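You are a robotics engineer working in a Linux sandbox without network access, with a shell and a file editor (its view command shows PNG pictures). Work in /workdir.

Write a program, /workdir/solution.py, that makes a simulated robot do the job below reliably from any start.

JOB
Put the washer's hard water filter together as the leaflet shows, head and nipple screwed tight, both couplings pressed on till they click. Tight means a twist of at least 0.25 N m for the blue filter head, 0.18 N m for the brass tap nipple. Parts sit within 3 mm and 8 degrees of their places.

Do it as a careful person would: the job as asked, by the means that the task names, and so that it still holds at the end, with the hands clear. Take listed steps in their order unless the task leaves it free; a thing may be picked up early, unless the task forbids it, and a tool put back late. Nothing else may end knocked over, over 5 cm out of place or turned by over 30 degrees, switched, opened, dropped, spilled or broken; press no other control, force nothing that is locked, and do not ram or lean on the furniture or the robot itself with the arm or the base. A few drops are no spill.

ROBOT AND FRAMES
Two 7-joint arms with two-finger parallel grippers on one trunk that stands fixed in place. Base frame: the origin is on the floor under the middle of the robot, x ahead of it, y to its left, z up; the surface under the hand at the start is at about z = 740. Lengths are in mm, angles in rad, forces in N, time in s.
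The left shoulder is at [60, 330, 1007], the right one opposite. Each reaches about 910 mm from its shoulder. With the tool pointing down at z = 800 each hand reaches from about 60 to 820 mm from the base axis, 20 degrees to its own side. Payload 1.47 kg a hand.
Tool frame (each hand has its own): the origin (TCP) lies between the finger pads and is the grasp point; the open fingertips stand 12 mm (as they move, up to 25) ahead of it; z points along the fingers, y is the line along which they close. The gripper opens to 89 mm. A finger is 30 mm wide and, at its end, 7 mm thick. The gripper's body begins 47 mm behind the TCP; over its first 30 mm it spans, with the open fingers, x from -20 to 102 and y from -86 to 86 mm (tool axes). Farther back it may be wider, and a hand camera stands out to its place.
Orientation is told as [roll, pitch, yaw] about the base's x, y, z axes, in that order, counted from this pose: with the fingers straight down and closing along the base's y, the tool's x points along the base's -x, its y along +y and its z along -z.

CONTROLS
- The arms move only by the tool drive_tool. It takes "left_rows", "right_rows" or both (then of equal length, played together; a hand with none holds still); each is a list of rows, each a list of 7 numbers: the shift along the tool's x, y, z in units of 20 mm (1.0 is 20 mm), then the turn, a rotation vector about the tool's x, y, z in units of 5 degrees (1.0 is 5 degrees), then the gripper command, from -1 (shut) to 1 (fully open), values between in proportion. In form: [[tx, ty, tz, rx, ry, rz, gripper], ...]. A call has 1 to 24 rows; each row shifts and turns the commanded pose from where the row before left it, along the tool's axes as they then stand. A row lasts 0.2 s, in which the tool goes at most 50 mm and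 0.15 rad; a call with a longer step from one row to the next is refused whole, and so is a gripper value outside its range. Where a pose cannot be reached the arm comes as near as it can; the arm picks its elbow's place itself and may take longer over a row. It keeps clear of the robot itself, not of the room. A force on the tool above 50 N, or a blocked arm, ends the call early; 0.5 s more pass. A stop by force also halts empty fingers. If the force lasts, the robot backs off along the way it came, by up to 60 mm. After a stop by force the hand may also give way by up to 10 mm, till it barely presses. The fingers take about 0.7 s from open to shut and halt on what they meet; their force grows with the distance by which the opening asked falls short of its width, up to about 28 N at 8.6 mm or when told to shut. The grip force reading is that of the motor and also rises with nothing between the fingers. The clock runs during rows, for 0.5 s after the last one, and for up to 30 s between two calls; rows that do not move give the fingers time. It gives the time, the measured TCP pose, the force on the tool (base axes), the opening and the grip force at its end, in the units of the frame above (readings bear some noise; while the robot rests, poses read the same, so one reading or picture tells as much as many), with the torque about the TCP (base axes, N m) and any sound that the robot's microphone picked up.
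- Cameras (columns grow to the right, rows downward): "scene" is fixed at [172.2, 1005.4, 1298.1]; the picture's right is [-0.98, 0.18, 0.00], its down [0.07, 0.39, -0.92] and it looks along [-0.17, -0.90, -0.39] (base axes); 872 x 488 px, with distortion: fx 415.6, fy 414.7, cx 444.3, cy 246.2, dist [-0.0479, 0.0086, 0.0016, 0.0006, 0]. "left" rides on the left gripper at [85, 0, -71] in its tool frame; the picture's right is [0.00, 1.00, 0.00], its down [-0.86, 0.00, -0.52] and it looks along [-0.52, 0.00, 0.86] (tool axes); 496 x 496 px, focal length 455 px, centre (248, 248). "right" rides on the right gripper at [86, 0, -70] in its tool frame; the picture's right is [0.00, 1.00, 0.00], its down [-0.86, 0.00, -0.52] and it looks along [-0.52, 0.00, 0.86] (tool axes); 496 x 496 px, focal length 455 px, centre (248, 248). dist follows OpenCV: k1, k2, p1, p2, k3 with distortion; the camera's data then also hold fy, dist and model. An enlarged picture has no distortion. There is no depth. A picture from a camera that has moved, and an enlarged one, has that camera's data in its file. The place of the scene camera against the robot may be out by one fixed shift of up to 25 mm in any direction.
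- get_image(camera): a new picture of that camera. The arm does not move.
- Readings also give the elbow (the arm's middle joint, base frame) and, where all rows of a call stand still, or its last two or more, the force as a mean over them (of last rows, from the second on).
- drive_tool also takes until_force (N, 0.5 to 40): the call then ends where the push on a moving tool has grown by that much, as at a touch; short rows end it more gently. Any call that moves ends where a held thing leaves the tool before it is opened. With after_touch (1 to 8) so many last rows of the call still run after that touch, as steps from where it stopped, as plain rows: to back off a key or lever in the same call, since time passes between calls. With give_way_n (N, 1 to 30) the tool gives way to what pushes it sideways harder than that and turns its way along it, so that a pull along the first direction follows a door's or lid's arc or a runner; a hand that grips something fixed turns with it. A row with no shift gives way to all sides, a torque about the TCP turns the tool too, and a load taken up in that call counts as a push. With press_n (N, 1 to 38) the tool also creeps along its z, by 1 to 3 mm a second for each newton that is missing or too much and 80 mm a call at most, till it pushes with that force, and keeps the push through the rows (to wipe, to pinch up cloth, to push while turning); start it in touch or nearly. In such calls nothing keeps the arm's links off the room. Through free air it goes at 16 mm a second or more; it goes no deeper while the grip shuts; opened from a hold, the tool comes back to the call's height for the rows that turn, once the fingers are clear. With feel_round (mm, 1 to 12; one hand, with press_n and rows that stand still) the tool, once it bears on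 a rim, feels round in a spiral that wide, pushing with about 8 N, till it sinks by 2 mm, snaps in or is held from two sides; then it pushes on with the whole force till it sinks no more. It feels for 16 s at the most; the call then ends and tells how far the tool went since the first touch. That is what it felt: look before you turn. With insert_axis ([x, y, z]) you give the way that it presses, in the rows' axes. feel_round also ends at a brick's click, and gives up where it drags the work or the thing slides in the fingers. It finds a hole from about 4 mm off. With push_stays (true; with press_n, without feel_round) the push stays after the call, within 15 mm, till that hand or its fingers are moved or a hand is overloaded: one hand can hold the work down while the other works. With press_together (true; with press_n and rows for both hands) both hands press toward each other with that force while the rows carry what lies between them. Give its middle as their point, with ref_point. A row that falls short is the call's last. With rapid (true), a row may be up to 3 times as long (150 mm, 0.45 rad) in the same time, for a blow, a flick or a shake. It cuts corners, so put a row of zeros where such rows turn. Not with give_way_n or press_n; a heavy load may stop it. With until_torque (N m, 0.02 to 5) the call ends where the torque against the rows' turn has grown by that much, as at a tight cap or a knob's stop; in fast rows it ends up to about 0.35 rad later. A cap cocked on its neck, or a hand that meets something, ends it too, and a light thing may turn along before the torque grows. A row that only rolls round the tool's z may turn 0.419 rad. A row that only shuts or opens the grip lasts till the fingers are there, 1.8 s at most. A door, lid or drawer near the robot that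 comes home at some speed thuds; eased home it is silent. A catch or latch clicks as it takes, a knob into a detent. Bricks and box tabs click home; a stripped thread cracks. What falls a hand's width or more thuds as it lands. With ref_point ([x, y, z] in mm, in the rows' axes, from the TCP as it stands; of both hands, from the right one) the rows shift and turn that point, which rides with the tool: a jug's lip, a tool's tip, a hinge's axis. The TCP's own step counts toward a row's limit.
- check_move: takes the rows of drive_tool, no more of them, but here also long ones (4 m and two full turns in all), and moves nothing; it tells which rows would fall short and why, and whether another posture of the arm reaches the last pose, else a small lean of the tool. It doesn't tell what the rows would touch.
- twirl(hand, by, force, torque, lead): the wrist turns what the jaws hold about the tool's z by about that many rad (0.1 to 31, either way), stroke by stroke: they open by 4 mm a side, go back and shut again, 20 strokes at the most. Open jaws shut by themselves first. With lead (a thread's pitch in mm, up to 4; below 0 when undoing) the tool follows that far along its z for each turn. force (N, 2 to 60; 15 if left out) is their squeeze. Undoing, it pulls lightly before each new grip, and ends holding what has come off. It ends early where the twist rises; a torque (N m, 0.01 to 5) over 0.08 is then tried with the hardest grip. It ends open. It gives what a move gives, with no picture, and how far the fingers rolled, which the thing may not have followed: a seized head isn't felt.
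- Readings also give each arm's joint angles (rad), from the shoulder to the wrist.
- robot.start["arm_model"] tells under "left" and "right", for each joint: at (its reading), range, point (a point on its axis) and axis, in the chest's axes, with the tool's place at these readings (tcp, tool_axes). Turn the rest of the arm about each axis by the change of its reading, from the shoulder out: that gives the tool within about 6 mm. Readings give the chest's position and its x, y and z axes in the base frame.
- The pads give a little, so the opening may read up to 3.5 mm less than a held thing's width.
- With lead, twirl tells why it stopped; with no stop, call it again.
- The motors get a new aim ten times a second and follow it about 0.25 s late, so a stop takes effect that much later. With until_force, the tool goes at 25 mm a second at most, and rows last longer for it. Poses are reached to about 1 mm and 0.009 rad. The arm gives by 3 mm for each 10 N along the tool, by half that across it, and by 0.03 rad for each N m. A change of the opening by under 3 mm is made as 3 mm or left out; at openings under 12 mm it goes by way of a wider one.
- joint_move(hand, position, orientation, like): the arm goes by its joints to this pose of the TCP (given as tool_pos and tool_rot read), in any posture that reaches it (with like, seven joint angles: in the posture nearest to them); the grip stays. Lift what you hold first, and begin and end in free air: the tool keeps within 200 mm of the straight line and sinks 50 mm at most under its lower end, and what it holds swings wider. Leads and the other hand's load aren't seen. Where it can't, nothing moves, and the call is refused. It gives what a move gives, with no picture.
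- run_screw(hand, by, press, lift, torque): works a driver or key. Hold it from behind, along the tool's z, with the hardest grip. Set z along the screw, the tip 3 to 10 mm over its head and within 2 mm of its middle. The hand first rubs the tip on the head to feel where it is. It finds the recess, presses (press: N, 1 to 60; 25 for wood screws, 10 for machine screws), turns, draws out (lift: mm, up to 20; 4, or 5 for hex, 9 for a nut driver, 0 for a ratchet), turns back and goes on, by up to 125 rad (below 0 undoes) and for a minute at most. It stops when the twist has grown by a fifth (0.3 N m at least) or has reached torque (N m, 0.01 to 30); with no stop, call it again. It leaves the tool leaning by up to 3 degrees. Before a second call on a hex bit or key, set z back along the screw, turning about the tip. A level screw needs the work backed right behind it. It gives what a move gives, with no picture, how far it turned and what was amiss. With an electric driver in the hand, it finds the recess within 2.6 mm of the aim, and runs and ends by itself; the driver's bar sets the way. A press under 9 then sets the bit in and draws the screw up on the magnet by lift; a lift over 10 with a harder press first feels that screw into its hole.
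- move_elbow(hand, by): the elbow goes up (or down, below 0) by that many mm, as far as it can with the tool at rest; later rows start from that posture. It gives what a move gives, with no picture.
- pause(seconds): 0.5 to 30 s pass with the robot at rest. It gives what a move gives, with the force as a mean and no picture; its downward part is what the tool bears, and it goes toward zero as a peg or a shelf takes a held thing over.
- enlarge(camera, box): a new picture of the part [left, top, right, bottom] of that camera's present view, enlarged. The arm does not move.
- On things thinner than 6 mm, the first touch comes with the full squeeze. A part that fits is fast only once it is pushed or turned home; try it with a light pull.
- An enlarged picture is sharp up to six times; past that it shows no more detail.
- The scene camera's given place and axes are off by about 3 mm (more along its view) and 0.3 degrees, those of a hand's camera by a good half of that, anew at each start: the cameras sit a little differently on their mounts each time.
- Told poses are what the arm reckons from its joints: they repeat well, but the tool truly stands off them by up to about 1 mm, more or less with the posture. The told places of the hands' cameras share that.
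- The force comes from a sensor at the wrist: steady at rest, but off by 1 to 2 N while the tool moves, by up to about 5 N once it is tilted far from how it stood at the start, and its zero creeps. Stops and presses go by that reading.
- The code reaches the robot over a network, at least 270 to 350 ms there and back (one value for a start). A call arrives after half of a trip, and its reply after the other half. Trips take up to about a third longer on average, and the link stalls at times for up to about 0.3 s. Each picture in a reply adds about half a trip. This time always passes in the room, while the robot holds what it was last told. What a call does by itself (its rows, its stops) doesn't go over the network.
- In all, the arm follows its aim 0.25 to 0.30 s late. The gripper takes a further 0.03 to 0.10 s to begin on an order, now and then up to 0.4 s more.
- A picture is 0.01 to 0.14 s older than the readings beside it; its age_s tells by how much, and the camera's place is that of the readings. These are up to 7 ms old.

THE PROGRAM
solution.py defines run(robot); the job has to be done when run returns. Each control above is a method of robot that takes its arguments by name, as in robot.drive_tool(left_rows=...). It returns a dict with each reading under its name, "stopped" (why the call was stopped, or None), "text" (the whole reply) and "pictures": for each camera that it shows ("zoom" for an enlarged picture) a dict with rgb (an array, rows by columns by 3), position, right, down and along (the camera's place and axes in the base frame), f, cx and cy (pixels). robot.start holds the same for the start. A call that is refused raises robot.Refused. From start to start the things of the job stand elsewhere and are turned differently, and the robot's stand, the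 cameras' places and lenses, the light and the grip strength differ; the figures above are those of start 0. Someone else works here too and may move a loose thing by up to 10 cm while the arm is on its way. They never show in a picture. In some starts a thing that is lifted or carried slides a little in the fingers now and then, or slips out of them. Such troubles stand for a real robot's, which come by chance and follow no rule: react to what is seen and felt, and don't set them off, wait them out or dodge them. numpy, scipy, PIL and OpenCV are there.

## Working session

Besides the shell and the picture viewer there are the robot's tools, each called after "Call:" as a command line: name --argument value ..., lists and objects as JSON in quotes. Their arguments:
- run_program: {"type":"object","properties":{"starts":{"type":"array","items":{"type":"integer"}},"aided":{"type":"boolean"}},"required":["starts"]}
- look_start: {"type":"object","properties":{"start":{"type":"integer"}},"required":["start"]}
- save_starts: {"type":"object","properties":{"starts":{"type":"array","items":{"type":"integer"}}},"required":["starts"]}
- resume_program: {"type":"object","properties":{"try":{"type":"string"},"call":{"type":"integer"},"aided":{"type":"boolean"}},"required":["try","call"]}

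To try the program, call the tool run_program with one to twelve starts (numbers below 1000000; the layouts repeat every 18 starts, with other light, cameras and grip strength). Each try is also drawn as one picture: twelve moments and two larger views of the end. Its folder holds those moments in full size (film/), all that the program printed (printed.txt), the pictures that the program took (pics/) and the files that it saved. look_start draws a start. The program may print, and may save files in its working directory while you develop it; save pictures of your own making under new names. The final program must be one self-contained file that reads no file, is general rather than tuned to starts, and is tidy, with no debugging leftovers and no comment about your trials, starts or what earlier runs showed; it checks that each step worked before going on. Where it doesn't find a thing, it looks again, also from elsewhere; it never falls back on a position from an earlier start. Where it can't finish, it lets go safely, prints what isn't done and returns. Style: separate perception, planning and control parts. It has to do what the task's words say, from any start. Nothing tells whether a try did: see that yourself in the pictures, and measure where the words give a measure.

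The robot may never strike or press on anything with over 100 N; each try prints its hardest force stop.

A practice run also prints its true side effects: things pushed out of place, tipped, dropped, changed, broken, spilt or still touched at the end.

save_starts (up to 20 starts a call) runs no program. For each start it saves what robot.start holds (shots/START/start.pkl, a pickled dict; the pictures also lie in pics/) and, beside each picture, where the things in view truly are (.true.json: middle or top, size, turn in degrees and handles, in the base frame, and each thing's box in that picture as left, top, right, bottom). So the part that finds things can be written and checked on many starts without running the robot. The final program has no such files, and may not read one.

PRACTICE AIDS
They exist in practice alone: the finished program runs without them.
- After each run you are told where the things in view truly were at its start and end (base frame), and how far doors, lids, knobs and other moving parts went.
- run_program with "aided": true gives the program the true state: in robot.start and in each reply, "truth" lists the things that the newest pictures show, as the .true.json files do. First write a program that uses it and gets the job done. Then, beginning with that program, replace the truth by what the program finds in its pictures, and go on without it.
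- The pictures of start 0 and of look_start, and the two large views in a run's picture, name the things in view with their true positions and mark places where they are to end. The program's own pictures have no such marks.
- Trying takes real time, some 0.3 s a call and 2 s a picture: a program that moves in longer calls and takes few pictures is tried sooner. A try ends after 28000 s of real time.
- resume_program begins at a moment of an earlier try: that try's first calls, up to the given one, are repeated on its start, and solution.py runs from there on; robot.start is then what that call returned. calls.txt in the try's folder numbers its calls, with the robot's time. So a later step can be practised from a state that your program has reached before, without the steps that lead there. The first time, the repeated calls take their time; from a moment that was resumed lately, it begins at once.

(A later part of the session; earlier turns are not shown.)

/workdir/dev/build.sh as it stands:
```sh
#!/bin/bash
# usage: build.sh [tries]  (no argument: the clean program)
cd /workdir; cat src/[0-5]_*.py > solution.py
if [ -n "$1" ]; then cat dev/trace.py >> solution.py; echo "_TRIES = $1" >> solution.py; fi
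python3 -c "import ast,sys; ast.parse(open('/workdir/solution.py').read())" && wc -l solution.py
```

Call:
run_program --starts '[248,249,250,251,252,253,254,255,256,257,258,259]'

```text
start 248: the program ran to its end; ended at 1020 s after 446 calls; force stops 0; side effects: none; picture: runs/042_start248/film.png
truly, at the start (base frame, mm): clear filter bowl middle [363.0, -96.0, 791.0], turned -15.0 degrees; steel strainer middle [439.0, -242.0, 746.0], turned -74.0 degrees; white pleated cartridge middle [355.0, -5.0, 758.0], turned 7.0 degrees; green divider middle [508.0, -163.0, 746.0], turned -20.0 degrees; orange descaler cartridge middle [482.0, -54.0, 753.0], turned -169.0 degrees; black sealing ring middle [630.0, 86.0, 755.0], turned -117.0 degrees; red screen washer middle [581.0, -204.0, 747.0], turned -148.0 degrees; blue filter head middle [627.0, -280.0, 755.0], turned -86.0 degrees; brass tap nipple middle [608.0, -106.0, 754.0], turned -15.0 degrees; yellow hose coupling middle [335.0, -396.0, 752.0], turned -118.0 degrees; grey hose coupling middle [370.0, -199.0, 752.0], turned 150.0 degrees; wooden ring rest middle [630.0, 86.0, 746.0], turned -117.0 degrees; leaflet middle [811.0, -72.0, 873.0], turned -94.0 degrees; white guide roller middle [590.0, 420.0, 748.0], turned -90.0 degrees
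truly, at the end (base frame, mm): clear filter bowl middle [446.0, 94.0, 791.0], turned 75.0 degrees; steel strainer middle [440.0, 75.0, 758.0], turned -72.0 degrees; white pleated cartridge middle [440.0, 75.0, 782.0], turned 3.0 degrees; green divider middle [440.0, 75.0, 806.0], turned -11.0 degrees; orange descaler cartridge middle [440.0, 75.0, 825.0], turned -166.0 degrees; black sealing ring middle [441.0, 75.0, 828.0], turned -113.0 degrees; blue filter head middle [441.0, 75.0, 846.0], turned -91.0 degrees; brass tap nipple middle [441.0, 75.0, 872.0], turned 20.0 degrees; yellow hose coupling middle [441.0, 75.0, 898.0], turned -74.0 degrees; grey hose coupling middle [455.0, 129.0, 775.0], turned 31.0 degrees
Trying again: the fingers missed the screen washer.
Trying again: the screen washer is not where it was.
The filter is put together.

start 249: the program ran to its end; ended at 943 s after 439 calls; force stops 0; side effects: none; picture: runs/042_start249/film.png
truly, at the start (base frame, mm): clear filter bowl middle [563.0, -153.0, 791.0], turned 83.0 degrees; steel strainer middle [388.0, -145.0, 746.0], turned 91.0 degrees; white pleated cartridge middle [531.0, 224.0, 758.0], turned 39.0 degrees; green divider middle [407.0, -210.0, 746.0], turned -133.0 degrees; orange descaler cartridge middle [652.0, -81.0, 753.0], turned -39.0 degrees; black sealing ring middle [646.0, 10.0, 755.0], turned -61.0 degrees; red screen washer middle [510.0, -366.0, 747.0], turned 88.0 degrees; blue filter head middle [425.0, -47.0, 755.0], turned -168.0 degrees; brass tap nipple middle [640.0, -240.0, 754.0], turned -24.0 degrees; yellow hose coupling middle [506.0, -305.0, 752.0], turned -113.0 degrees; grey hose coupling middle [645.0, -316.0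, 752.0], turned -40.0 degrees; wooden ring rest middle [646.0, 10.0, 746.0], turned -61.0 degrees
truly, at the end (base frame, mm): clear filter bowl middle [448.0, 100.0, 791.0], turned 75.0 degrees; steel strainer middle [442.0, 81.0, 758.0], turned 87.0 degrees; white pleated cartridge middle [442.0, 81.0, 782.0], turned 42.0 degrees; green divider middle [442.0, 81.0, 806.0], turned -117.0 degrees; orange descaler cartridge middle [442.0, 82.0, 825.0], turned -42.0 degrees; black sealing ring middle [442.0, 81.0, 828.0], turned -61.0 degrees; blue filter head middle [442.0, 81.0, 846.0], turned -178.0 degrees; brass tap nipple middle [442.0, 81.0, 872.0], turned -49.0 degrees; yellow hose coupling middle [442.0, 81.0, 898.0], turned -44.0 degrees; grey hose coupling middle [457.0, 135.0, 775.0], turned 1.0 degrees
The filter is put together.

start 250: the program ran to its end; ended at 1034 s after 498 calls; force stops 0; side effects: none; picture: runs/042_start250/film.png
truly, at the start (base frame, mm): clear filter bowl middle [569.0, -373.0, 791.0], turned -110.0 degrees; steel strainer middle [373.0, -199.0, 746.0], turned 130.0 degrees; white pleated cartridge middle [378.0, 74.0, 758.0], turned -22.0 degrees; green divider middle [295.0, -79.0, 746.0], turned -161.0 degrees; orange descaler cartridge middle [486.0, -158.0, 753.0], turned -66.0 degrees; black sealing ring middle [480.0, 33.0, 755.0], turned -94.0 degrees; red screen washer middle [356.0, -317.0, 747.0], turned -84.0 degrees; blue filter head middle [421.0, -69.0, 755.0], turned 68.0 degrees; yellow hose coupling middle [440.0, -272.0, 752.0], turned -65.0 degrees; grey hose coupling middle [528.0, -52.0, 752.0], turned -144.0 degrees; wooden ring rest middle [480.0, 33.0, 746.0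], turned -94.0 degrees; leaflet middle [795.0, -67.0, 873.0], turned -77.0 degrees
truly, at the end (base frame, mm): clear filter bowl middle [351.0, 201.0, 791.0], turned 75.0 degrees; steel strainer middle [346.0, 182.0, 758.0], turned 77.0 degrees; white pleated cartridge middle [346.0, 182.0, 782.0], turned -27.0 degrees; green divider middle [346.0, 182.0, 806.0], turned -130.0 degrees; orange descaler cartridge middle [346.0, 182.0, 825.0], turned -67.0 degrees; black sealing ring middle [347.0, 182.0, 828.0], turned -107.0 degrees; blue filter head middle [346.0, 182.0, 846.0], turned 54.0 degrees; grey hose coupling middle [361.0, 236.0, 775.0], turned -12.0 degrees
Trying again: the white cartridge has slipped.
Trying again: no clear way for the right hand.
Trying again: the tap nipple has slipped.
Trying again: the tap nipple has slipped.
Trying again: no clear way for the left hand.
Trying again: no clear way for the right hand.
The filter is put together.

start 251: the program ran to its end; ended at 872 s after 408 calls; force stops 0; side effects: none; picture: runs/042_start251/film.png
truly, at the start (base frame, mm): clear filter bowl middle [402.0, -53.0, 791.0], turned -22.0 degrees; steel strainer middle [407.0, -204.0, 746.0], turned -70.0 degrees; white pleated cartridge middle [397.0, 179.0, 758.0], turned 128.0 degrees; green divider middle [495.0, 106.0, 746.0], turned 16.0 degrees; orange descaler cartridge middle [634.0, -99.0, 753.0], turned -28.0 degrees; black sealing ring middle [583.0, 34.0, 755.0], turned -98.0 degrees; red screen washer middle [604.0, -272.0, 747.0], turned -65.0 degrees; blue filter head middle [527.0, -403.0, 755.0], turned 49.0 degrees; brass tap nipple middle [476.0, -263.0, 754.0], turned -26.0 degrees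; yellow hose coupling middle [557.0, -186.0, 752.0], turned 151.0 degrees; grey hose coupling middle [556.0, -114.0, 752.0], turned -76.0 degrees; wooden ring rest middle [583.0, 34.0, 746.0], turned -98.0 degrees; leaflet middle [780.0, -45.0, 873.0], turned -88.0 degrees; white guide roller middle [590.0, 420.0, 748.0], turned -90.0 degrees
truly, at the end (base frame, mm): clear filter bowl middle [433.0, 33.0, 791.0], turned 77.0 degrees; steel strainer middle [428.0, 13.0, 758.0], turned -78.0 degrees; white pleated cartridge middle [429.0, 14.0, 782.0], turned 136.0 degrees; green divider middle [428.0, 13.0, 806.0], turned 18.0 degrees; orange descaler cartridge middle [429.0, 14.0, 825.0], turned -29.0 degrees; black sealing ring middle [428.0, 13.0, 828.0], turned -103.0 degrees; blue filter head middle [428.0, 13.0, 846.0], turned 37.0 degrees; yellow hose coupling middle [428.0, 13.0, 898.0], turned 77.0 degrees; grey hose coupling middle [441.0, 68.0, 775.0], turned 167.0 degrees
Trying again: the filter bowl is not where it was.
The filter is put together.

start 252: the program ran to its end; ended at 900 s after 407 calls; force stops 0; side effects: none; picture: runs/042_start252/film.png
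truly, at the start (base frame, mm): clear filter bowl middle [519.0, -184.0, 791.0], turned 158.0 degrees; steel strainer middle [378.0, -144.0, 746.0], turned 96.0 degrees; white pleated cartridge middle [436.0, -304.0, 758.0], turned -18.0 degrees; green divider middle [726.0, 39.0, 746.0], turned 150.0 degrees; orange descaler cartridge middle [394.0, 39.0, 753.0], turned -152.0 degrees; black sealing ring middle [543.0, -73.0, 755.0], turned -83.0 degrees; red screen washer middle [549.0, -495.0, 747.0], turned 160.0 degrees; blue filter head middle [634.0, -202.0, 755.0], turned -14.0 degrees; brass tap nipple middle [356.0, -380.0, 754.0], turned 145.0 degrees; yellow hose coupling middle [373.0, -299.0, 752.0], turned -140.0 degrees; grey hose coupling middle [439.0, -394.0, 752.0], turned -134.0 degrees; wooden ring rest middle [543.0, -73.0, 746.0], turned -83.0 degrees
truly, at the end (base frame, mm): clear filter bowl middle [527.0, 80.0, 791.0], turned 75.0 degrees; steel strainer middle [522.0, 61.0, 758.0], turned 102.0 degrees; white pleated cartridge middle [521.0, 60.0, 782.0], turned -13.0 degrees; green divider middle [522.0, 60.0, 806.0], turned 150.0 degrees; orange descaler cartridge middle [521.0, 60.0, 825.0], turned -153.0 degrees; black sealing ring middle [522.0, 61.0, 828.0], turned -90.0 degrees; blue filter head middle [522.0, 61.0, 846.0], turned -26.0 degrees; grey hose coupling middle [536.0, 115.0, 775.0], turned -60.0 degrees
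The filter is put together.

start 253: the program ran to its end; ended at 928 s after 428 calls; force stops 0; side effects: none; picture: runs/042_start253/film.png
truly, at the start (base frame, mm): clear filter bowl middle [410.0, -29.0, 791.0], turned 119.0 degrees; steel strainer middle [657.0, -140.0, 746.0], turned -144.0 degrees; white pleated cartridge middle [466.0, 210.0, 758.0], turned -83.0 degrees; green divider middle [405.0, -309.0, 746.0], turned -61.0 degrees; orange descaler cartridge middle [448.0, 105.0, 753.0], turned 14.0 degrees; black sealing ring middle [554.0, 54.0, 755.0], turned -90.0 degrees; red screen washer middle [561.0, -92.0, 747.0], turned -81.0 degrees; blue filter head middle [521.0, -156.0, 755.0], turned -173.0 degrees; brass tap nipple middle [390.0, -167.0, 754.0], turned -122.0 degrees; yellow hose coupling middle [489.0, -326.0, 752.0], turned -106.0 degrees; grey hose coupling middle [615.0, -241.0, 752.0], turned -144.0 degrees; wooden ring rest middle [554.0, 54.0, 746.0], turned -90.0 degrees; white guide roller middle [590.0, 420.0, 748.0], turned -90.0 degrees; leaflet middle [835.0, -89.0, 873.0], turned -93.0 degrees; white guide roller middle [590.0, 470.0, 748.0], turned -90.0 degrees
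truly, at the end (base frame, mm): clear filter bowl middle [429.0, -19.0, 791.0], turned 74.0 degrees; steel strainer middle [423.0, -38.0, 758.0], turned -133.0 degrees; white pleated cartridge middle [424.0, -38.0, 782.0], turned -93.0 degrees; green divider middle [424.0, -38.0, 806.0], turned -63.0 degrees; orange descaler cartridge middle [424.0, -38.0, 825.0], turned 11.0 degrees; black sealing ring middle [423.0, -38.0, 828.0], turned -88.0 degrees; red screen washer middle [424.0, -38.0, 857.0], turned -82.0 degrees; blue filter head middle [424.0, -38.0, 846.0], turned 179.0 degrees; brass tap nipple middle [424.0, -38.0, 872.0], turned 15.0 degrees; yellow hose coupling middle [424.0, -38.0, 898.0], turned 104.0 degrees; grey hose coupling middle [439.0, 16.0, 775.0], turned 178.0 degrees
The filter is put together.

start 254: the program ran to its end; ended at 1681 s after 717 calls; force stops 0; side effects: none; picture: runs/042_start254/film.png
truly, at the start (base frame, mm): clear filter bowl middle [487.0, -245.0, 791.0], turned -97.0 degrees; steel strainer middle [621.0, -30.0, 746.0], turned 12.0 degrees; white pleated cartridge middle [395.0, 6.0, 758.0], turned 134.0 degrees; green divider middle [518.0, 36.0, 746.0], turned 99.0 degrees; orange descaler cartridge middle [634.0, 185.0, 753.0], turned 106.0 degrees; black sealing ring middle [610.0, 77.0, 755.0], turned -82.0 degrees; red screen washer middle [549.0, -69.0, 747.0], turned -42.0 degrees; blue filter head middle [678.0, -250.0, 755.0], turned -15.0 degrees; brass tap nipple middle [679.0, -73.0, 754.0], turned 85.0 degrees; yellow hose coupling middle [501.0, -346.0, 752.0], turned 24.0 degrees; grey hose coupling middle [394.0, -89.0, 752.0], turned 152.0 degrees; wooden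 ring rest middle [610.0, 77.0, 746.0], turned -82.0 degrees; white guide roller middle [640.0, 420.0, 748.0], turned -90.0 degrees
truly, at the end (base frame, mm): clear filter bowl middle [466.0, 38.0, 791.0], turned 74.0 degrees; steel strainer middle [460.0, 19.0, 758.0], turned 20.0 degrees; white pleated cartridge middle [460.0, 19.0, 782.0], turned 132.0 degrees; green divider middle [460.0, 19.0, 806.0], turned 104.0 degrees; orange descaler cartridge middle [460.0, 19.0, 825.0], turned 103.0 degrees; black sealing ring middle [472.0, 20.0, 835.0], turned -89.0 degrees; red screen washer middle [549.0, -69.0, 747.0], turned -42.0 degrees; blue filter head middle [678.0, -250.0, 755.0], turned -15.0 degrees; brass tap nipple middle [679.0, -73.0, 754.0], turned 85.0 degrees; yellow hose coupling middle [501.0, -346.0, 752.0], turned 24.0 degrees; grey hose coupling middle [394.0, -89.0, 752.0], turned 152.0 degrees
Trying again: the sealing ring has slipped.
Trying again: the sealing ring is nowhere to be seen.
Trying again: the sealing ring is nowhere to be seen.
Trying again: the sealing ring is nowhere to be seen.
Trying again: the sealing ring is nowhere to be seen.
Trying again: the sealing ring is nowhere to be seen.
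Trying again: the sealing ring is nowhere to be seen.
Trying again: the sealing ring is nowhere to be seen.
Trying again: the sealing ring is nowhere to be seen.
Trying again: the sealing ring is nowhere to be seen.
Trying again: the sealing ring is nowhere to be seen.
Trying again: the sealing ring is nowhere to be seen.
Giving up: too many tries.
Not fitted: sealing ring, filter head, screen washer, tap nipple, yellow coupling, grey coupling.

start 255: the program ran to its end; ended at 584 s after 312 calls; force stops 0; side effects: filter divider is still touched; picture: runs/042_start255/film.png
truly, at the start (base frame, mm): clear filter bowl middle [427.0, -189.0, 791.0], turned 178.0 degrees; steel strainer middle [597.0, -159.0, 746.0], turned -6.0 degrees; white pleated cartridge middle [421.0, 139.0, 758.0], turned 92.0 degrees; green divider middle [458.0, 62.0, 746.0], turned -132.0 degrees; orange descaler cartridge middle [541.0, 236.0, 753.0], turned -10.0 degrees; black sealing ring middle [571.0, 31.0, 755.0], turned -74.0 degrees; red screen washer middle [475.0, -271.0, 747.0], turned -19.0 degrees; blue filter head middle [404.0, -81.0, 755.0], turned -97.0 degrees; brass tap nipple middle [616.0, -211.0, 754.0], turned 177.0 degrees; yellow hose coupling middle [438.0, -383.0, 752.0], turned 170.0 degrees; grey hose coupling middle [586.0, -359.0, 752.0], turned -152.0 degrees; wooden ring rest middle [571.0, 31.0, 746.0], turned -74.0 degrees; leaflet middle [825.0, -19.0, 873.0], turned -70.0 degrees; white guide roller middle [590.0, 420.0, 748.0], turned -90.0 degrees
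truly, at the end (base frame, mm): clear filter bowl middle [424.0, 199.0, 791.0], turned 74.0 degrees; steel strainer middle [418.0, 179.0, 758.0], turned 6.0 degrees; white pleated cartridge middle [418.0, 180.0, 782.0], turned 89.0 degrees; green divider middle [263.0, 526.0, 1055.0], turned -5.0 degrees; orange descaler cartridge middle [541.0, 236.0, 753.0], turned -10.0 degrees; black sealing ring middle [571.0, 31.0, 755.0], turned -74.0 degrees; red screen washer middle [475.0, -271.0, 747.0], turned -19.0 degrees; blue filter head middle [404.0, -81.0, 755.0], turned -97.0 degrees; brass tap nipple middle [616.0, -211.0, 754.0], turned 177.0 degrees; yellow hose coupling middle [438.0, -383.0, 752.0], turned 170.0 degrees; grey hose coupling middle [586.0, -359.0, 752.0], turned -152.0 degrees
Trying again: the filter bowl has slipped.
Trying again: the white cartridge has slipped.
Trying again: the green divider has slipped.
Trying again: the fingers missed the green divider.
Trying again: the fingers met something on their way to the green divider.
Trying again: the green divider does not go into its seat.
Trying again: the fingers met something on their way to the green divider.
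Trying again: the fingers met something on their way to the green divider.
Trying again: the fingers missed the green divider.
Trying again: the fingers missed the green divider.
Trying again: the fingers missed the green divider.
Trying again: the green divider is not where it was.
Trying again: the fingers met something on their way to the green divider.
Giving up: too many tries.
Not fitted: green divider, orange cartridge, sealing ring, filter head, screen washer, tap nipple, yellow coupling, grey coupling.

start 256: the program ran to its end; ended at 473 s after 220 calls; force stops 0; side effects: none; picture: runs/042_start256/film.png
truly, at the start (base frame, mm): clear filter bowl middle [603.0, -294.0, 791.0], turned -89.0 degrees; steel strainer middle [609.0, -168.0, 746.0], turned 10.0 degrees; white pleated cartridge middle [487.0, -291.0, 758.0], turned -59.0 degrees; green divider middle [670.0, -219.0, 746.0], turned -1.0 degrees; orange descaler cartridge middle [504.0, -207.0, 753.0], turned 176.0 degrees; black sealing ring middle [652.0, -2.0, 755.0], turned -69.0 degrees; red screen washer middle [693.0, -492.0, 747.0], turned 164.0 degrees; blue filter head middle [510.0, -437.0, 755.0], turned 42.0 degrees; brass tap nipple middle [755.0, -292.0, 754.0], turned -52.0 degrees; yellow hose coupling middle [476.0, -42.0, 752.0], turned 95.0 degrees; grey hose coupling middle [517.0, -141.0, 752.0], turned -164.0 degrees; wooden ring rest middle [652.0, -2.0, 746.0], turned -69.0 degrees
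truly, at the end (base frame, mm): clear filter bowl middle [523.0, 76.0, 791.0], turned 71.0 degrees; steel strainer middle [516.0, 56.0, 758.0], turned -1.0 degrees; white pleated cartridge middle [516.0, 57.0, 782.0], turned -63.0 degrees; black sealing ring middle [517.0, 56.0, 828.0], turned -62.0 degrees; red screen washer middle [693.0, -574.0, 747.0], turned -179.0 degrees; brass tap nipple middle [755.0, -292.0, 754.0], turned -52.0 degrees; yellow hose coupling middle [476.0, -42.0, 752.0], turned 95.0 degrees; grey hose coupling middle [517.0, -141.0, 752.0], turned -164.0 degrees
Trying again: the fingers missed the screen washer.
Trying again: the screen washer is not where it was.
Trying again: no way to handle the screen washer.
Trying again: no way to handle the screen washer.
Trying again: no way to handle the screen washer.
Trying again: no way to handle the screen washer.
Trying again: no way to handle the screen washer.
Trying again: no way to handle the screen washer.
Trying again: no way to handle the screen washer.
Trying again: no way to handle the screen washer.
Trying again: no way to handle the screen washer.
Trying again: no way to handle the screen washer.
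Giving up: too many tries.
Not fitted: screen washer, tap nipple, yellow coupling, grey coupling.

start 257: the program ran to its end; ended at 913 s after 408 calls; force stops 1, the hardest at 50 N; side effects: none; picture: runs/042_start257/film.png
truly, at the start (base frame, mm): clear filter bowl middle [700.0, -211.0, 791.0], turned -115.0 degrees; steel strainer middle [650.0, 156.0, 746.0], turned -124.0 degrees; white pleated cartridge middle [703.0, 90.0, 758.0], turned 7.0 degrees; green divider middle [539.0, -118.0, 746.0], turned -80.0 degrees; orange descaler cartridge middle [646.0, 245.0, 753.0], turned -144.0 degrees; black sealing ring middle [754.0, -6.0, 755.0], turned -72.0 degrees; red screen washer middle [563.0, -384.0, 747.0], turned 87.0 degrees; blue filter head middle [615.0, -41.0, 755.0], turned 134.0 degrees; brass tap nipple middle [500.0, -218.0, 754.0], turned 157.0 degrees; yellow hose coupling middle [605.0, -133.0, 752.0], turned -81.0 degrees; grey hose coupling middle [603.0, -428.0, 752.0], turned -145.0 degrees; wooden ring rest middle [754.0, -6.0, 746.0], turned -72.0 degrees
truly, at the end (base frame, mm): clear filter bowl middle [523.0, 37.0, 791.0], turned 72.0 degrees; steel strainer middle [516.0, 18.0, 758.0], turned -146.0 degrees; white pleated cartridge middle [517.0, 19.0, 782.0], turned -9.0 degrees; green divider middle [517.0, 18.0, 806.0], turned -88.0 degrees; orange descaler cartridge middle [517.0, 18.0, 825.0], turned -147.0 degrees; black sealing ring middle [516.0, 19.0, 828.0], turned -74.0 degrees; blue filter head middle [517.0, 18.0, 846.0], turned 114.0 degrees; yellow hose coupling middle [517.0, 18.0, 898.0], turned 100.0 degrees; grey hose coupling middle [534.0, 72.0, 775.0], turned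 -168.0 degrees
The filter is put together.

start 258: the program ran to its end; ended at 890 s after 401 calls; force stops 0; side effects: none; picture: runs/042_start258/film.png
truly, at the start (base frame, mm): clear filter bowl middle [630.0, -109.0, 791.0], turned -92.0 degrees; steel strainer middle [452.0, -100.0, 746.0], turned 119.0 degrees; white pleated cartridge middle [676.0, -233.0, 758.0], turned -46.0 degrees; green divider middle [581.0, 12.0, 746.0], turned -169.0 degrees; orange descaler cartridge middle [466.0, -175.0, 753.0], turned -162.0 degrees; black sealing ring middle [700.0, 13.0, 755.0], turned -91.0 degrees; red screen washer middle [508.0, -76.0, 747.0], turned -164.0 degrees; blue filter head middle [661.0, -382.0, 755.0], turned -74.0 degrees; brass tap nipple middle [543.0, -197.0, 754.0], turned -12.0 degrees; yellow hose coupling middle [708.0, -163.0, 752.0], turned 178.0 degrees; grey hose coupling middle [454.0, -358.0, 752.0], turned 86.0 degrees
truly, at the end (base frame, mm): clear filter bowl middle [482.0, 43.0, 791.0], turned 75.0 degrees; steel strainer middle [477.0, 24.0, 758.0], turned 118.0 degrees; white pleated cartridge middle [476.0, 24.0, 782.0], turned -47.0 degrees; green divider middle [476.0, 24.0, 806.0], turned -174.0 degrees; orange descaler cartridge middle [477.0, 24.0, 825.0], turned -151.0 degrees; black sealing ring middle [477.0, 24.0, 828.0], turned -90.0 degrees; red screen washer middle [476.0, 24.0, 857.0], turned -164.0 degrees; grey hose coupling middle [491.0, 78.0, 775.0], turned 156.0 degrees
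Trying again: the fingers missed the white cartridge.
Trying again: the white cartridge is not where it was.
The filter is put together.

start 259: the program ran to its end; ended at 1027 s after 453 calls; force stops 0; side effects: none; picture: runs/042_start259/film.png
truly, at the start (base frame, mm): clear filter bowl middle [551.0, -101.0, 791.0], turned 41.0 degrees; steel strainer middle [428.0, -184.0, 746.0], turned 60.0 degrees; white pleated cartridge middle [589.0, 191.0, 758.0], turned -177.0 degrees; green divider middle [382.0, 59.0, 746.0], turned -66.0 degrees; orange descaler cartridge middle [669.0, -173.0, 753.0], turned 135.0 degrees; black sealing ring middle [717.0, 7.0, 755.0], turned -120.0 degrees; blue filter head middle [537.0, 30.0, 755.0], turned 124.0 degrees; brass tap nipple middle [748.0, -89.0, 754.0], turned 107.0 degrees; yellow hose coupling middle [558.0, -245.0, 752.0], turned 148.0 degrees; grey hose coupling middle [549.0, -403.0, 752.0], turned 104.0 degrees; wooden ring rest middle [717.0, 7.0, 746.0], turned -120.0 degrees
truly, at the end (base frame, mm): clear filter bowl middle [444.0, -37.0, 791.0], turned 74.0 degrees; steel strainer middle [439.0, -56.0, 758.0], turned 59.0 degrees; white pleated cartridge middle [438.0, -57.0, 782.0], turned -177.0 degrees; green divider middle [438.0, -56.0, 806.0], turned -73.0 degrees; orange descaler cartridge middle [438.0, -56.0, 825.0], turned 133.0 degrees; black sealing ring middle [438.0, -56.0, 828.0], turned -113.0 degrees; red screen washer middle [438.0, -56.0, 857.0], turned 118.0 degrees; blue filter head middle [438.0, -56.0, 846.0], turned 118.0 degrees; brass tap nipple middle [438.0, -56.0, 872.0], turned 37.0 degrees; yellow hose coupling middle [438.0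, -56.0, 898.0], turned 75.0 degrees; grey hose coupling middle [454.0, -2.0, 775.0], turned 149.0 degrees
Trying again: the fingers missed the orange cartridge.
Trying again: the orange cartridge is not where it was.
Trying again: the tap nipple has slipped.
Trying again: the tap nipple does not show clearly in the hand.
While clearing up: the tap nipple has slipped.
Trying again: the tap nipple has slipped.
The filter is put together.
```

View /workdir/runs/042_start254/film.png

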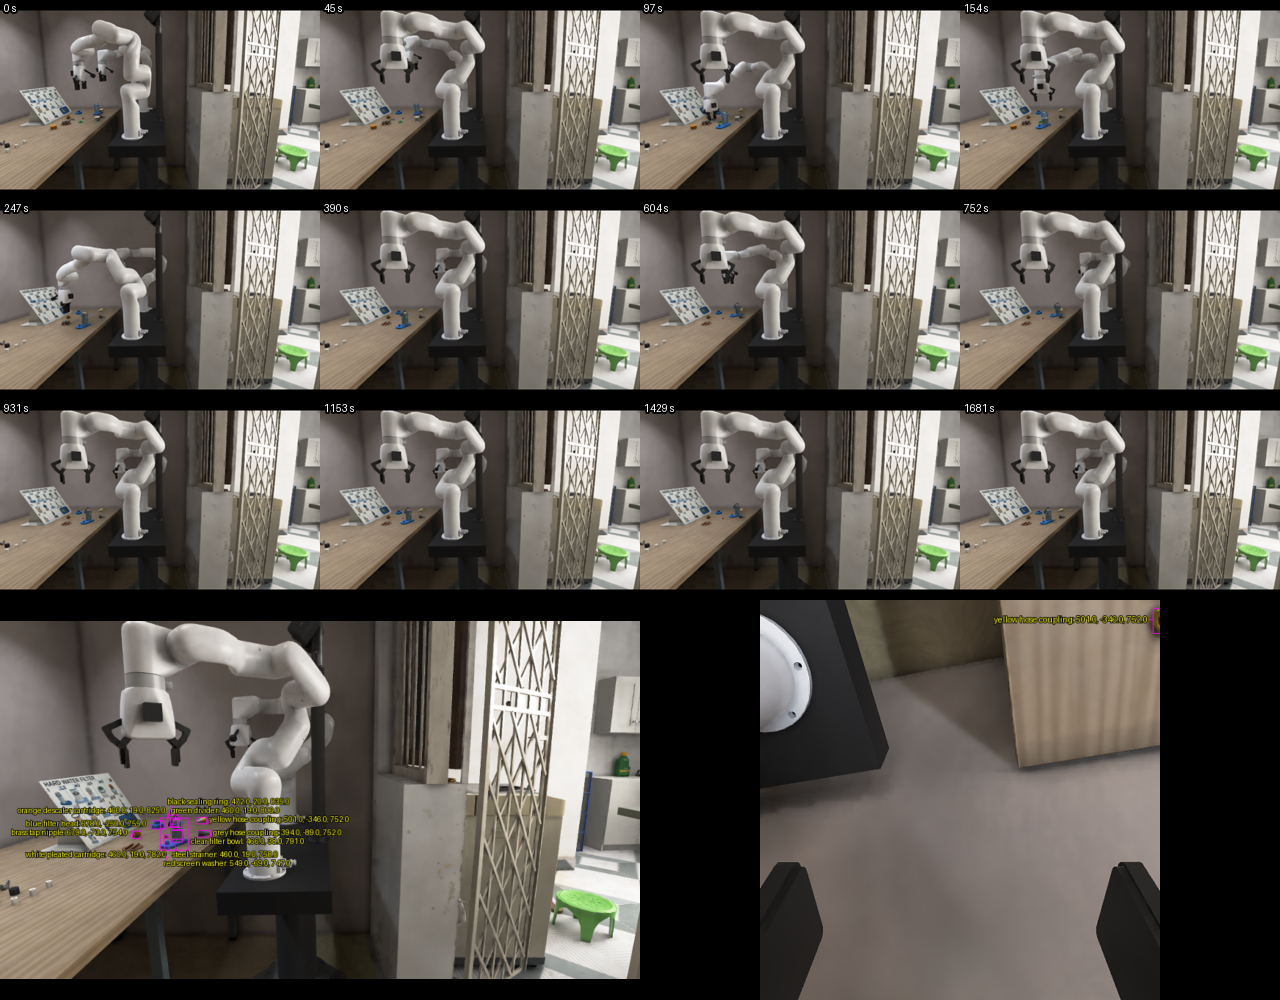

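```bash
cd /workdir; cat dev/trace.py; cat dev/resume.sh; cat dev/show.py; cat dev/ck.py; ls runs/042_start254 runs/042_start254/pics | head -30; ls runs/042_start254/pics | wc -l
```

```text
# ---------------- dev trace ----------------
import pickle as _pk, time as _tm, traceback as _tb, json as _js
np.set_printoptions(precision=1, suppress=True, linewidth=200)
_L = open("log.txt", "w"); _S = {"n": 0, "pic": 0, "truth": {}, "fits": [], "depth": 0, "clock": 0}
_TN = {'steel strainer': STRAINER, 'white pleated cartridge': WHITE_CARTRIDGE, 'green divider': DIVIDER, 'orange descaler cartridge': ORANGE_CARTRIDGE, 'black sealing ring': RING, 'blue filter head': HEAD, 'red screen washer': WASHER, 'brass tap nipple': NIPPLE, 'yellow hose coupling': YELLOW_COUPLING, 'grey hose coupling': GREY_COUPLING, 'clear filter bowl': BOWL}
def _log(*a):
    print(f"{_S['n']:4d} {_S['clock']:6.1f}", *a, file=_L, flush=True)
_call = Link.call
def _traced(self, control, **k):
    try:
        r = _call(self, control, **k)
    except Trouble as e:
        _log("REFUSED", control, k.get("hand"), np.array(k.get("position", 0)), np.array(k.get("orientation", 0)) / DEG, np.array(k.get("like", 0)), str(e)[24:]); raise
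    _S["n"] += 1; _S["clock"] = r.get("clock", _S["clock"])
    if control in ("get_image", "enlarge"):
        _S["pic"] += 1
        t = r.get("truth") or []
        t = t["things"] if isinstance(t, dict) else t
        _S["truth"] = {_TN[x["name"]]: x for x in t if x["name"] in _TN}
        return r
    side = k.get("hand") or ("left" if "left_rows" in k else "right")
    extra = [l for l in r["text"].split("\n") if l and not l.startswith(("left_", "right_", "chest", "clock", "head pan", "left joints", "right joints"))]
    rows = k.get(side + "_rows"); R = Rotation.from_euler("xyz", r[side + "_tool_rot"]).as_matrix() @ TOOL_DOWN
    what = f"rows{len(rows)} g{(rows[-1][6] + 1) * 44.5:.0f}" + "".join(f" {a[6]}{v:.2g}" for a, v in k.items() if a.startswith("until")) if rows else control[:5]
    dq = f" dq{np.abs(np.array(k['like']) - r[side + '_joint angles']).max():.2f}" if "like" in k else ""
    _log("   ", side[0].upper(), what, r[side + "_tool_pos"], f"h{heading_of(R[:, 0]) / DEG:.0f} l{angle_between(-R[:, 2], UP) / DEG:.0f}{dq}", "F", r[side + "_wrist_force"], "T", r[side + "_wrist_torque"], "o", r[side + "_opening"], " | ".join(e[:18] if e.startswith("stopped in row") and "as was asked" in e else e[:170] for e in extra))
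    return r
Link.call = _traced
_vinit = View.__init__
def _vi(self, picture, lens, tool, opening, focus):
    self.rec = dict(pic=_S["pic"], mount=(lens.mount.p, lens.mount.R), cast=lens.cast, error=lens.error, calibrated=lens.calibrated, opening=opening, focus=focus, covers=None)
    self.truth = _S["truth"]; _vinit(self, picture, lens, tool, opening, focus); self.rec["covers"] = []; self.rec["shift"] = camera_pose(picture).p - self.told.p; self.rec["resid"] = (lens.offsets[-1], turn_between(tool.R, self.tool.R), tool.R)
View.__init__ = _vi
_vc = View.cover
def _cover(self, points, margin=0.0):
    if self.rec["covers"] is not None: self.rec["covers"].append((points, margin))
    _vc(self, points, margin)
View.cover = _cover
def _flat(t): return (t.part.name, t.pose.p, t.pose.R, t.match)
def _wrapfit(name):
    f = globals()[name]
    def g(view, thing, *a):
        _S["depth"] += 1
        try: out = f(view, thing, *a)
        finally: _S["depth"] -= 1
        if _S["depth"]: return out
        w, b = out, thing
        if name == "fit_in_hand": w, b = (Thing(t.part, view.tool @ t.pose) for t in (out, thing))
        part = BOWL if out.part in (FLANGE, SPIGOT, ROD) else out.part
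        t = view.truth.get(part); note = ""
        if t:
            c = np.array(t["centre"], float); m = w.middle
            if part is BOWL:
                c = c + (36 if out.part is SPIGOT else -20) * level(t["yaw"] * DEG); c[2] = m[2]
            note = f"err {m - c} true tilt {t['tilt']}" + (f" yaw {t['yaw']}" if part is BOWL else "")
        _log(f"  {name} p{view.rec['pic']} {out.part.name} m{out.match:.2f} at {w.middle} tilt {w.tilt / DEG:.1f} h{w.heading / DEG:.0f} moved {w.middle - b.middle}", note)
        _S["fits"].append(dict(view.rec, fn=name, thing=_flat(thing), args=() if name == "identify" else a, out=_flat(out), truth=t))
        return out
    globals()[name] = g
for _n in ("identify", "recheck", "fit_landmark", "fit_in_hand", "fit_height", "fit_ring"): _wrapfit(_n)
def _show(x):
    if isinstance(x, Step): return x.part.name
    if isinstance(x, Part): return x.name
    if isinstance(x, Hand): return x.side
    if isinstance(x, Thing): return f"{x.part.name}@{x.middle} t{x.tilt / DEG:.0f} h{x.heading / DEG:.0f}"
    if isinstance(x, Grasp): return f"{x.hand.side} {x.load.part.name} cost {x.cost:.1f}"
    return ""
def _wrapm(cls, name):
    f = getattr(cls, name)
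    def g(self, *a):
        _log(f"{name.upper()}", *map(_show, a))
        try: return f(self, *a)
        except Trouble as e:
            if not getattr(e, "told", 0): _log("TROUBLE", type(e).__name__, e); e.told = 1
            raise
    setattr(cls, name, g)
for _c, _ns in ((Job, "fit station_bowl make_room"), (Worker, "take set_down seat screw steady_bowl make_safe press_again tamp smooth_down take_off"), (Scout, "survey inspect")):
    for _n in _ns.split(): _wrapm(_c, _n)
_cal = Lens.calibrate
def _calib(self, s):
    r = _cal(self, s); _log("CALIBRATED", f"{r:.2f}", self.error[:3], self.error[3:] * 1000); return r
Lens.calibrate = _calib
# checkpoints
import io as _io, base64 as _b64, zlib as _zl
def _named():
    d = {k: v for k, v in globals().items() if isinstance(v, (Part, Step)) or (isinstance(v, type) and v.__module__ == Job.__module__)}
    d.update({f"step{i}": s for i, s in enumerate(LEAFLET)}); return d
def _dumps(job):
    ids = {id(v): k for k, v in _named().items()}; ids[id(job.planner.hands[0].link.robot)] = "robot"; ids[id(job.planner.hands[0].link.reading)] = "reading"
    ids[id(job.world.room.cells)] = "cells"; ids[id(job.world.room.colours)] = "colours"
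    class P(_pk.Pickler):
        def persistent_id(self, o): return ids.get(id(o))
    f = _io.BytesIO(); P(f).dump(job); return _b64.b64encode(_zl.compress(f.getvalue())).decode()
def _loads(blob, robot):
    d = dict(_named(), robot=robot, reading=robot.start, cells=Room().cells, colours=[])
    class U(_pk.Unpickler):
        def persistent_load(self, k): return d[k]
    return U(_io.BytesIO(_zl.decompress(_b64.b64decode(blob)))).load()
def _ckpt(cls, name):
    f = getattr(cls, name)
    def g(self, *a):
        if _S.get("job"): open("ckpt.txt", "a").write(f"{_S['n']} {name} {_dumps(_S['job'])}\n")
        return f(self, *a)
    setattr(cls, name, g)
for _c, _n in ((Job, "fit"), (Worker, "seat"), (Worker, "screw")): _ckpt(_c, _n)
_pi = Scout.peer_in
def _peer(self, step):
    out = _pi(self, step); t = _S["truth"].get(step.part); _log("PEER", step.part.name, out, t and (t["centre"], t["tilt"])); return out
Scout.peer_in = _peer
_sr = shows_ribs
def shows_ribs(view, strainer):
    pixels = np.round(view.project(strainer.pose.apply(Solid.around(15.0, 2.8, np.arange(0, 360, 4) * DEG)))).astype(int)
    _log(f"  ribs p{view.rec['pic']} {np.median(np.abs(np.diff(view.tone[..., 1][tuple(np.clip(pixels, 0, len(view.tone) - 1).T[::-1])]))):.2f}"); return _sr(view, strainer)
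_ps = paint_share
def paint_share(v, p, k):
    r = _ps(v, p, k); _S["depth"] or _log(f"  paint p{v.rec['pic']} {PAINTS[k]} {r:.2f}"); return r
_BLOB = None; _EXP = None
def run(robot):
    if _BLOB:
        job = _loads(_BLOB, robot); globals()["_RESUMED"] = 1; Scout.survey = lambda self: None; _S["n"] = _N0; job.__dict__.setdefault("fetches", Counter())
    else: job = _MAKE(robot) if "_MAKE" in globals() else Job(robot)
    job.TRIES = _TRIES; _S["job"] = None
    try:
        if _EXP: _EXP(job)
        else:
            _S["job"] = job
            job.run()
    except Exception:
        _log("CRASH", _tb.format_exc()); print(_tb.format_exc()[-900:])
    r = job.world.room
    _log("END", len(job.done), f"cpu {_tm.process_time():.0f}")
    _pk.dump(dict(fits=_S["fits"], room=(r.near, r.wall, r.back, r.clutter)), open("fits.pkl", "wb"))
#!/bin/bash
# resume.sh run call [tries] [experiment.py]
cd /workdir; dev/build.sh ${3:-3} >/dev/null
awk -v n=$2 '$1==n{b=$3} END{if(b=="")exit 1; print "_BLOB = \"" b "\"; _N0 = " n}' runs/$1/ckpt.txt >> solution.py || echo NO CHECKPOINT
[ -n "$4" ] && cat $4 >> solution.py; wc -c solution.py
"""show.py run pics... [-s size] [-c cols] [-n no overlay]"""
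import pickle,argparse,os
exec(open('/workdir/dev/pt.py').read())
PARTS={p.name:p for p in list(globals().values()) if isinstance(p,Part)}
def picfiles(run): return [None]+[f for f in sorted(glob.glob(f'{run}/pics/*.png')) if not os.path.basename(f).startswith('000_')]
def unflat(t): return Thing(PARTS[t[0]],Pose(t[1],t[2]),t[3])
def fits(run): return pickle.load(open(run+'/fits.pkl','rb'))['fits']
def review(run,rec,files=None):
    L=Lens.__new__(Lens); L.mount=Pose(*rec['mount']); L.cast=rec['cast']; L.error=rec['error']; L.calibrated=rec['calibrated']
    L.pose_in=lambda p,t: camera_pose(p).shifted(-rec.get('shift',np.zeros(3)))
    v=View(load((files or picfiles(run))[rec['pic']]),L,None,rec['opening'],rec['focus'])
    for pts,m in rec['covers']: v.cover(pts,m)
    return v
def world(v,rec,key='out'):
    t=unflat(rec[key]); return Thing(t.part,v.tool@t.pose,t.match) if rec['fn']=='fit_in_hand' else t
def sheet(ims,cols,size,labels=None):
    rows=(len(ims)+cols-1)//cols; S=np.zeros((rows*size,cols*size,3),np.uint8)
    for i,im in enumerate(ims):
        im=cv2.resize(im,(size,size),interpolation=cv2.INTER_AREA)
        if labels: cv2.putText(im,labels[i],(3,13),0,.45,(255,255,0),1)
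        S[i//cols*size:][:size,i%cols*size:][:,:size]=im
    Image.fromarray(S).save('/tmp/a.png')
if __name__=='__main__':
    a=argparse.ArgumentParser(); a.add_argument('run'); a.add_argument('p',nargs='+'); a.add_argument('-s',type=int,default=400); a.add_argument('-c',type=int,default=4); a.add_argument('-n',action='store_true'); a=a.parse_args()
    ims=[];labs=[]; run=a.run
    for p in a.p:
        if not p.isdigit(): run=p; continue
        run=glob.glob(f'/workdir/runs/{run}')[0] if not run.startswith('/') else run
        F=picfiles(run); r=[r for r in fits(run) if r['pic']==int(p)]
        if r:
            v=review(run,r[-1],F); ims.append(overlay(v,[] if a.n else [world(v,r[-1])])); labs.append(f"p{p} {r[-1]['out'][0]} {r[-1]['out'][3]:.2f}")
        else: ims.append(load(F[int(p)])['rgb']); labs.append(f'p{p}')
    sheet(ims,min(a.c,len(ims)),a.s,labs)
"""load a checkpoint offline: job = load(run, call)"""
import pickle,glob,os,sys
os.chdir('/tmp')
for f in sorted(glob.glob('/workdir/src/[0-5]_*.py')): exec(compile(open(f).read(),f,'exec'))
exec(open('/workdir/dev/trace.py').read())
def load(run,call):
    blob=[l.split()[2] for l in open(f'/workdir/runs/{run}/ckpt.txt') if int(l.split()[0])==call][0]
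    class Rob: start={}
    job=_loads(blob,Rob); r=Rob.start
    for h in job.planner.hands:
        r[h.side+'_tool_pos']=h.aim.p; r[h.side+'_tool_rot']=Rotation.from_matrix(h.aim.R@TOOL_DOWN).as_euler('xyz'); r[h.side+'_joint angles']=h.arm.solve([h.aim])[0][0]; r[h.side+'_opening']=h.asked
    return job
runs/042_start254:
calls.txt
film
film.png
pics
printed.txt
solution.py

runs/042_start254/pics:
000_left.json
000_left.png
000_right.json
000_right.png
000_scene.json
000_scene.png
004_left.json
004_left.png
005_zoom.json
005_zoom.png
007_zoom.json
007_zoom.png
008_zoom.json
008_zoom.png
009_zoom.json
009_zoom.png
010_zoom.json
010_zoom.png
012_zoom.json
012_zoom.png
013_zoom.json
492
```

```bash
cd /workdir; sed -n 1,3p runs/042_start254/calls.txt | cut -c1-250; grep -n "" runs/042_start254/calls.txt | awk 'NR>=130 && NR<=215' | cut -c1-130; cat dev/pt.py
```

```text
1 5.9 s joint_move
2 7.6 s joint_move
3 7.9 s get_image
130:130 223.3 s enlarge
131:131 223.8 s enlarge
132:132 225.4 s pause
133:133 228.6 s drive_tool
134:134 229.7 s drive_tool
135:135 233.8 s drive_tool
136:136 234.8 s drive_tool
137:137 236.2 s drive_tool
138:138 238.5 s drive_tool
139:139 240.0 s drive_tool
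140:140 241.2 s joint_move
141:141 241.5 s enlarge
142:142 242.0 s enlarge
143:143 244.3 s drive_tool
144:144 246.6 s joint_move
145:145 247.0 s enlarge
146:146 248.3 s drive_tool
147:147 252.2 s drive_tool
148:148 254.3 s drive_tool
149:149 255.8 s drive_tool
150:150 257.9 s joint_move
151:151 258.2 s enlarge
152:152 258.7 s enlarge
153:153 261.1 s drive_tool
154:154 262.8 s drive_tool
155:155 265.9 s drive_tool
156:156 267.6 s drive_tool
157:157 272.0 s joint_move
158:158 272.3 s get_image
159:159 274.3 s joint_move
160:160 274.7 s get_image
161:161 277.9 s joint_move
162:162 280.3 s joint_move
163:163 281.9 s joint_move
164:164 282.2 s get_image
165:165 284.3 s joint_move
166:166 286.0 s joint_move
167:167 286.3 s get_image
168:168 288.8 s joint_move
169:169 289.1 s get_image
170:170 293.8 s joint_move
171:171 298.1 s joint_move
172:172 298.4 s get_image
173:173 301.5 s joint_move
174:174 302.1 s get_image
175:175 307.1 s joint_move
176:176 312.7 s joint_move
177:177 313.1 s get_image
178:178 319.2 s joint_move
179:179 321.6 s joint_move
180:180 322.0 s get_image
181:181 329.1 s joint_move
182:182 329.4 s get_image
183:183 335.2 s joint_move
184:184 340.7 s joint_move
185:185 341.1 s get_image
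186:186 343.8 s joint_move
187:187 344.1 s enlarge
188:188 344.8 s enlarge
189:189 348.2 s drive_tool
190:190 354.3 s joint_move
191:191 354.6 s get_image
192:192 356.8 s joint_move
193:193 357.1 s get_image
194:194 360.2 s joint_move
195:195 362.7 s joint_move
196:196 364.2 s joint_move
197:197 364.6 s get_image
198:198 366.7 s joint_move
199:199 368.4 s joint_move
200:200 368.7 s get_image
201:201 371.2 s joint_move
202:202 371.6 s get_image
203:203 376.3 s joint_move
204:204 380.6 s joint_move
205:205 380.9 s get_image
206:206 384.1 s joint_move
207:207 384.4 s get_image
208:208 389.5 s joint_move
209:209 395.1 s joint_move
210:210 395.5 s get_image
211:211 401.8 s joint_move
212:212 404.2 s joint_move
213:213 404.6 s get_image
214:214 411.8 s joint_move
215:215 412.1 s get_image
import json,glob,time,sys
from PIL import Image
for f in ('0_head','1_parts','2_perception'): exec(compile(open(f'/workdir/src/{f}.py').read(),f,'exec'))
np.set_printoptions(precision=2,suppress=True,linewidth=180)
def load(path):
    d=json.load(open(path.replace('.png','.json')))
    d={k:(np.array(v,float) if isinstance(v,list) else v) for k,v in d.items()}
    d['rgb']=np.array(Image.open(path).convert('RGB')); return d
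_a=np.array([-.518,0,.855]); _a/=np.linalg.norm(_a); _r=np.array([0,1.,0])
MOUNT=Pose(np.array([85.,0,-71]),np.column_stack([_r,np.cross(_a,_r),_a]))
def mklens(path):
    p=load(path); L=Lens(p,camera_pose(p)@MOUNT.inverse()); L.learn_cast(p); return L
def mkview(path,focus=None,opening=89,lens=None):
    p=load(path); cam=camera_pose(p); L=lens or mklens(path)
    if focus is None: focus=cam.p+cam.z*(750-cam.p[2])/cam.z[2]
    return View(p,L,cam@MOUNT.inverse(),opening,focus)
TN={'steel strainer':STRAINER,'white pleated cartridge':WHITE_CARTRIDGE,'green divider':DIVIDER,'orange descaler cartridge':ORANGE_CARTRIDGE,'black sealing ring':RING,'blue filter head':HEAD,'red screen washer':WASHER,'brass tap nipple':NIPPLE,'yellow hose coupling':YELLOW_COUPLING,'grey hose coupling':GREY_COUPLING,'clear filter bowl':BOWL}
def centre(t): return t.middle+(20*t.pose.R[:,0] if t.part is BOWL else 0)
def overlay(v,things,k=1):
    im=cv2.resize(np.clip(v.rgb*.9,0,255).astype(np.uint8),None,fx=k,fy=k,interpolation=cv2.INTER_CUBIC)
    for t in things:
        f=t.part.shape.features(t.pose,v.eye)
        for p in (v.project(f.edges)+.5)*k-.5: cv2.circle(im,(int(round(p[0])),int(round(p[1]))),0,(255,0,255),-1)
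    return im
```

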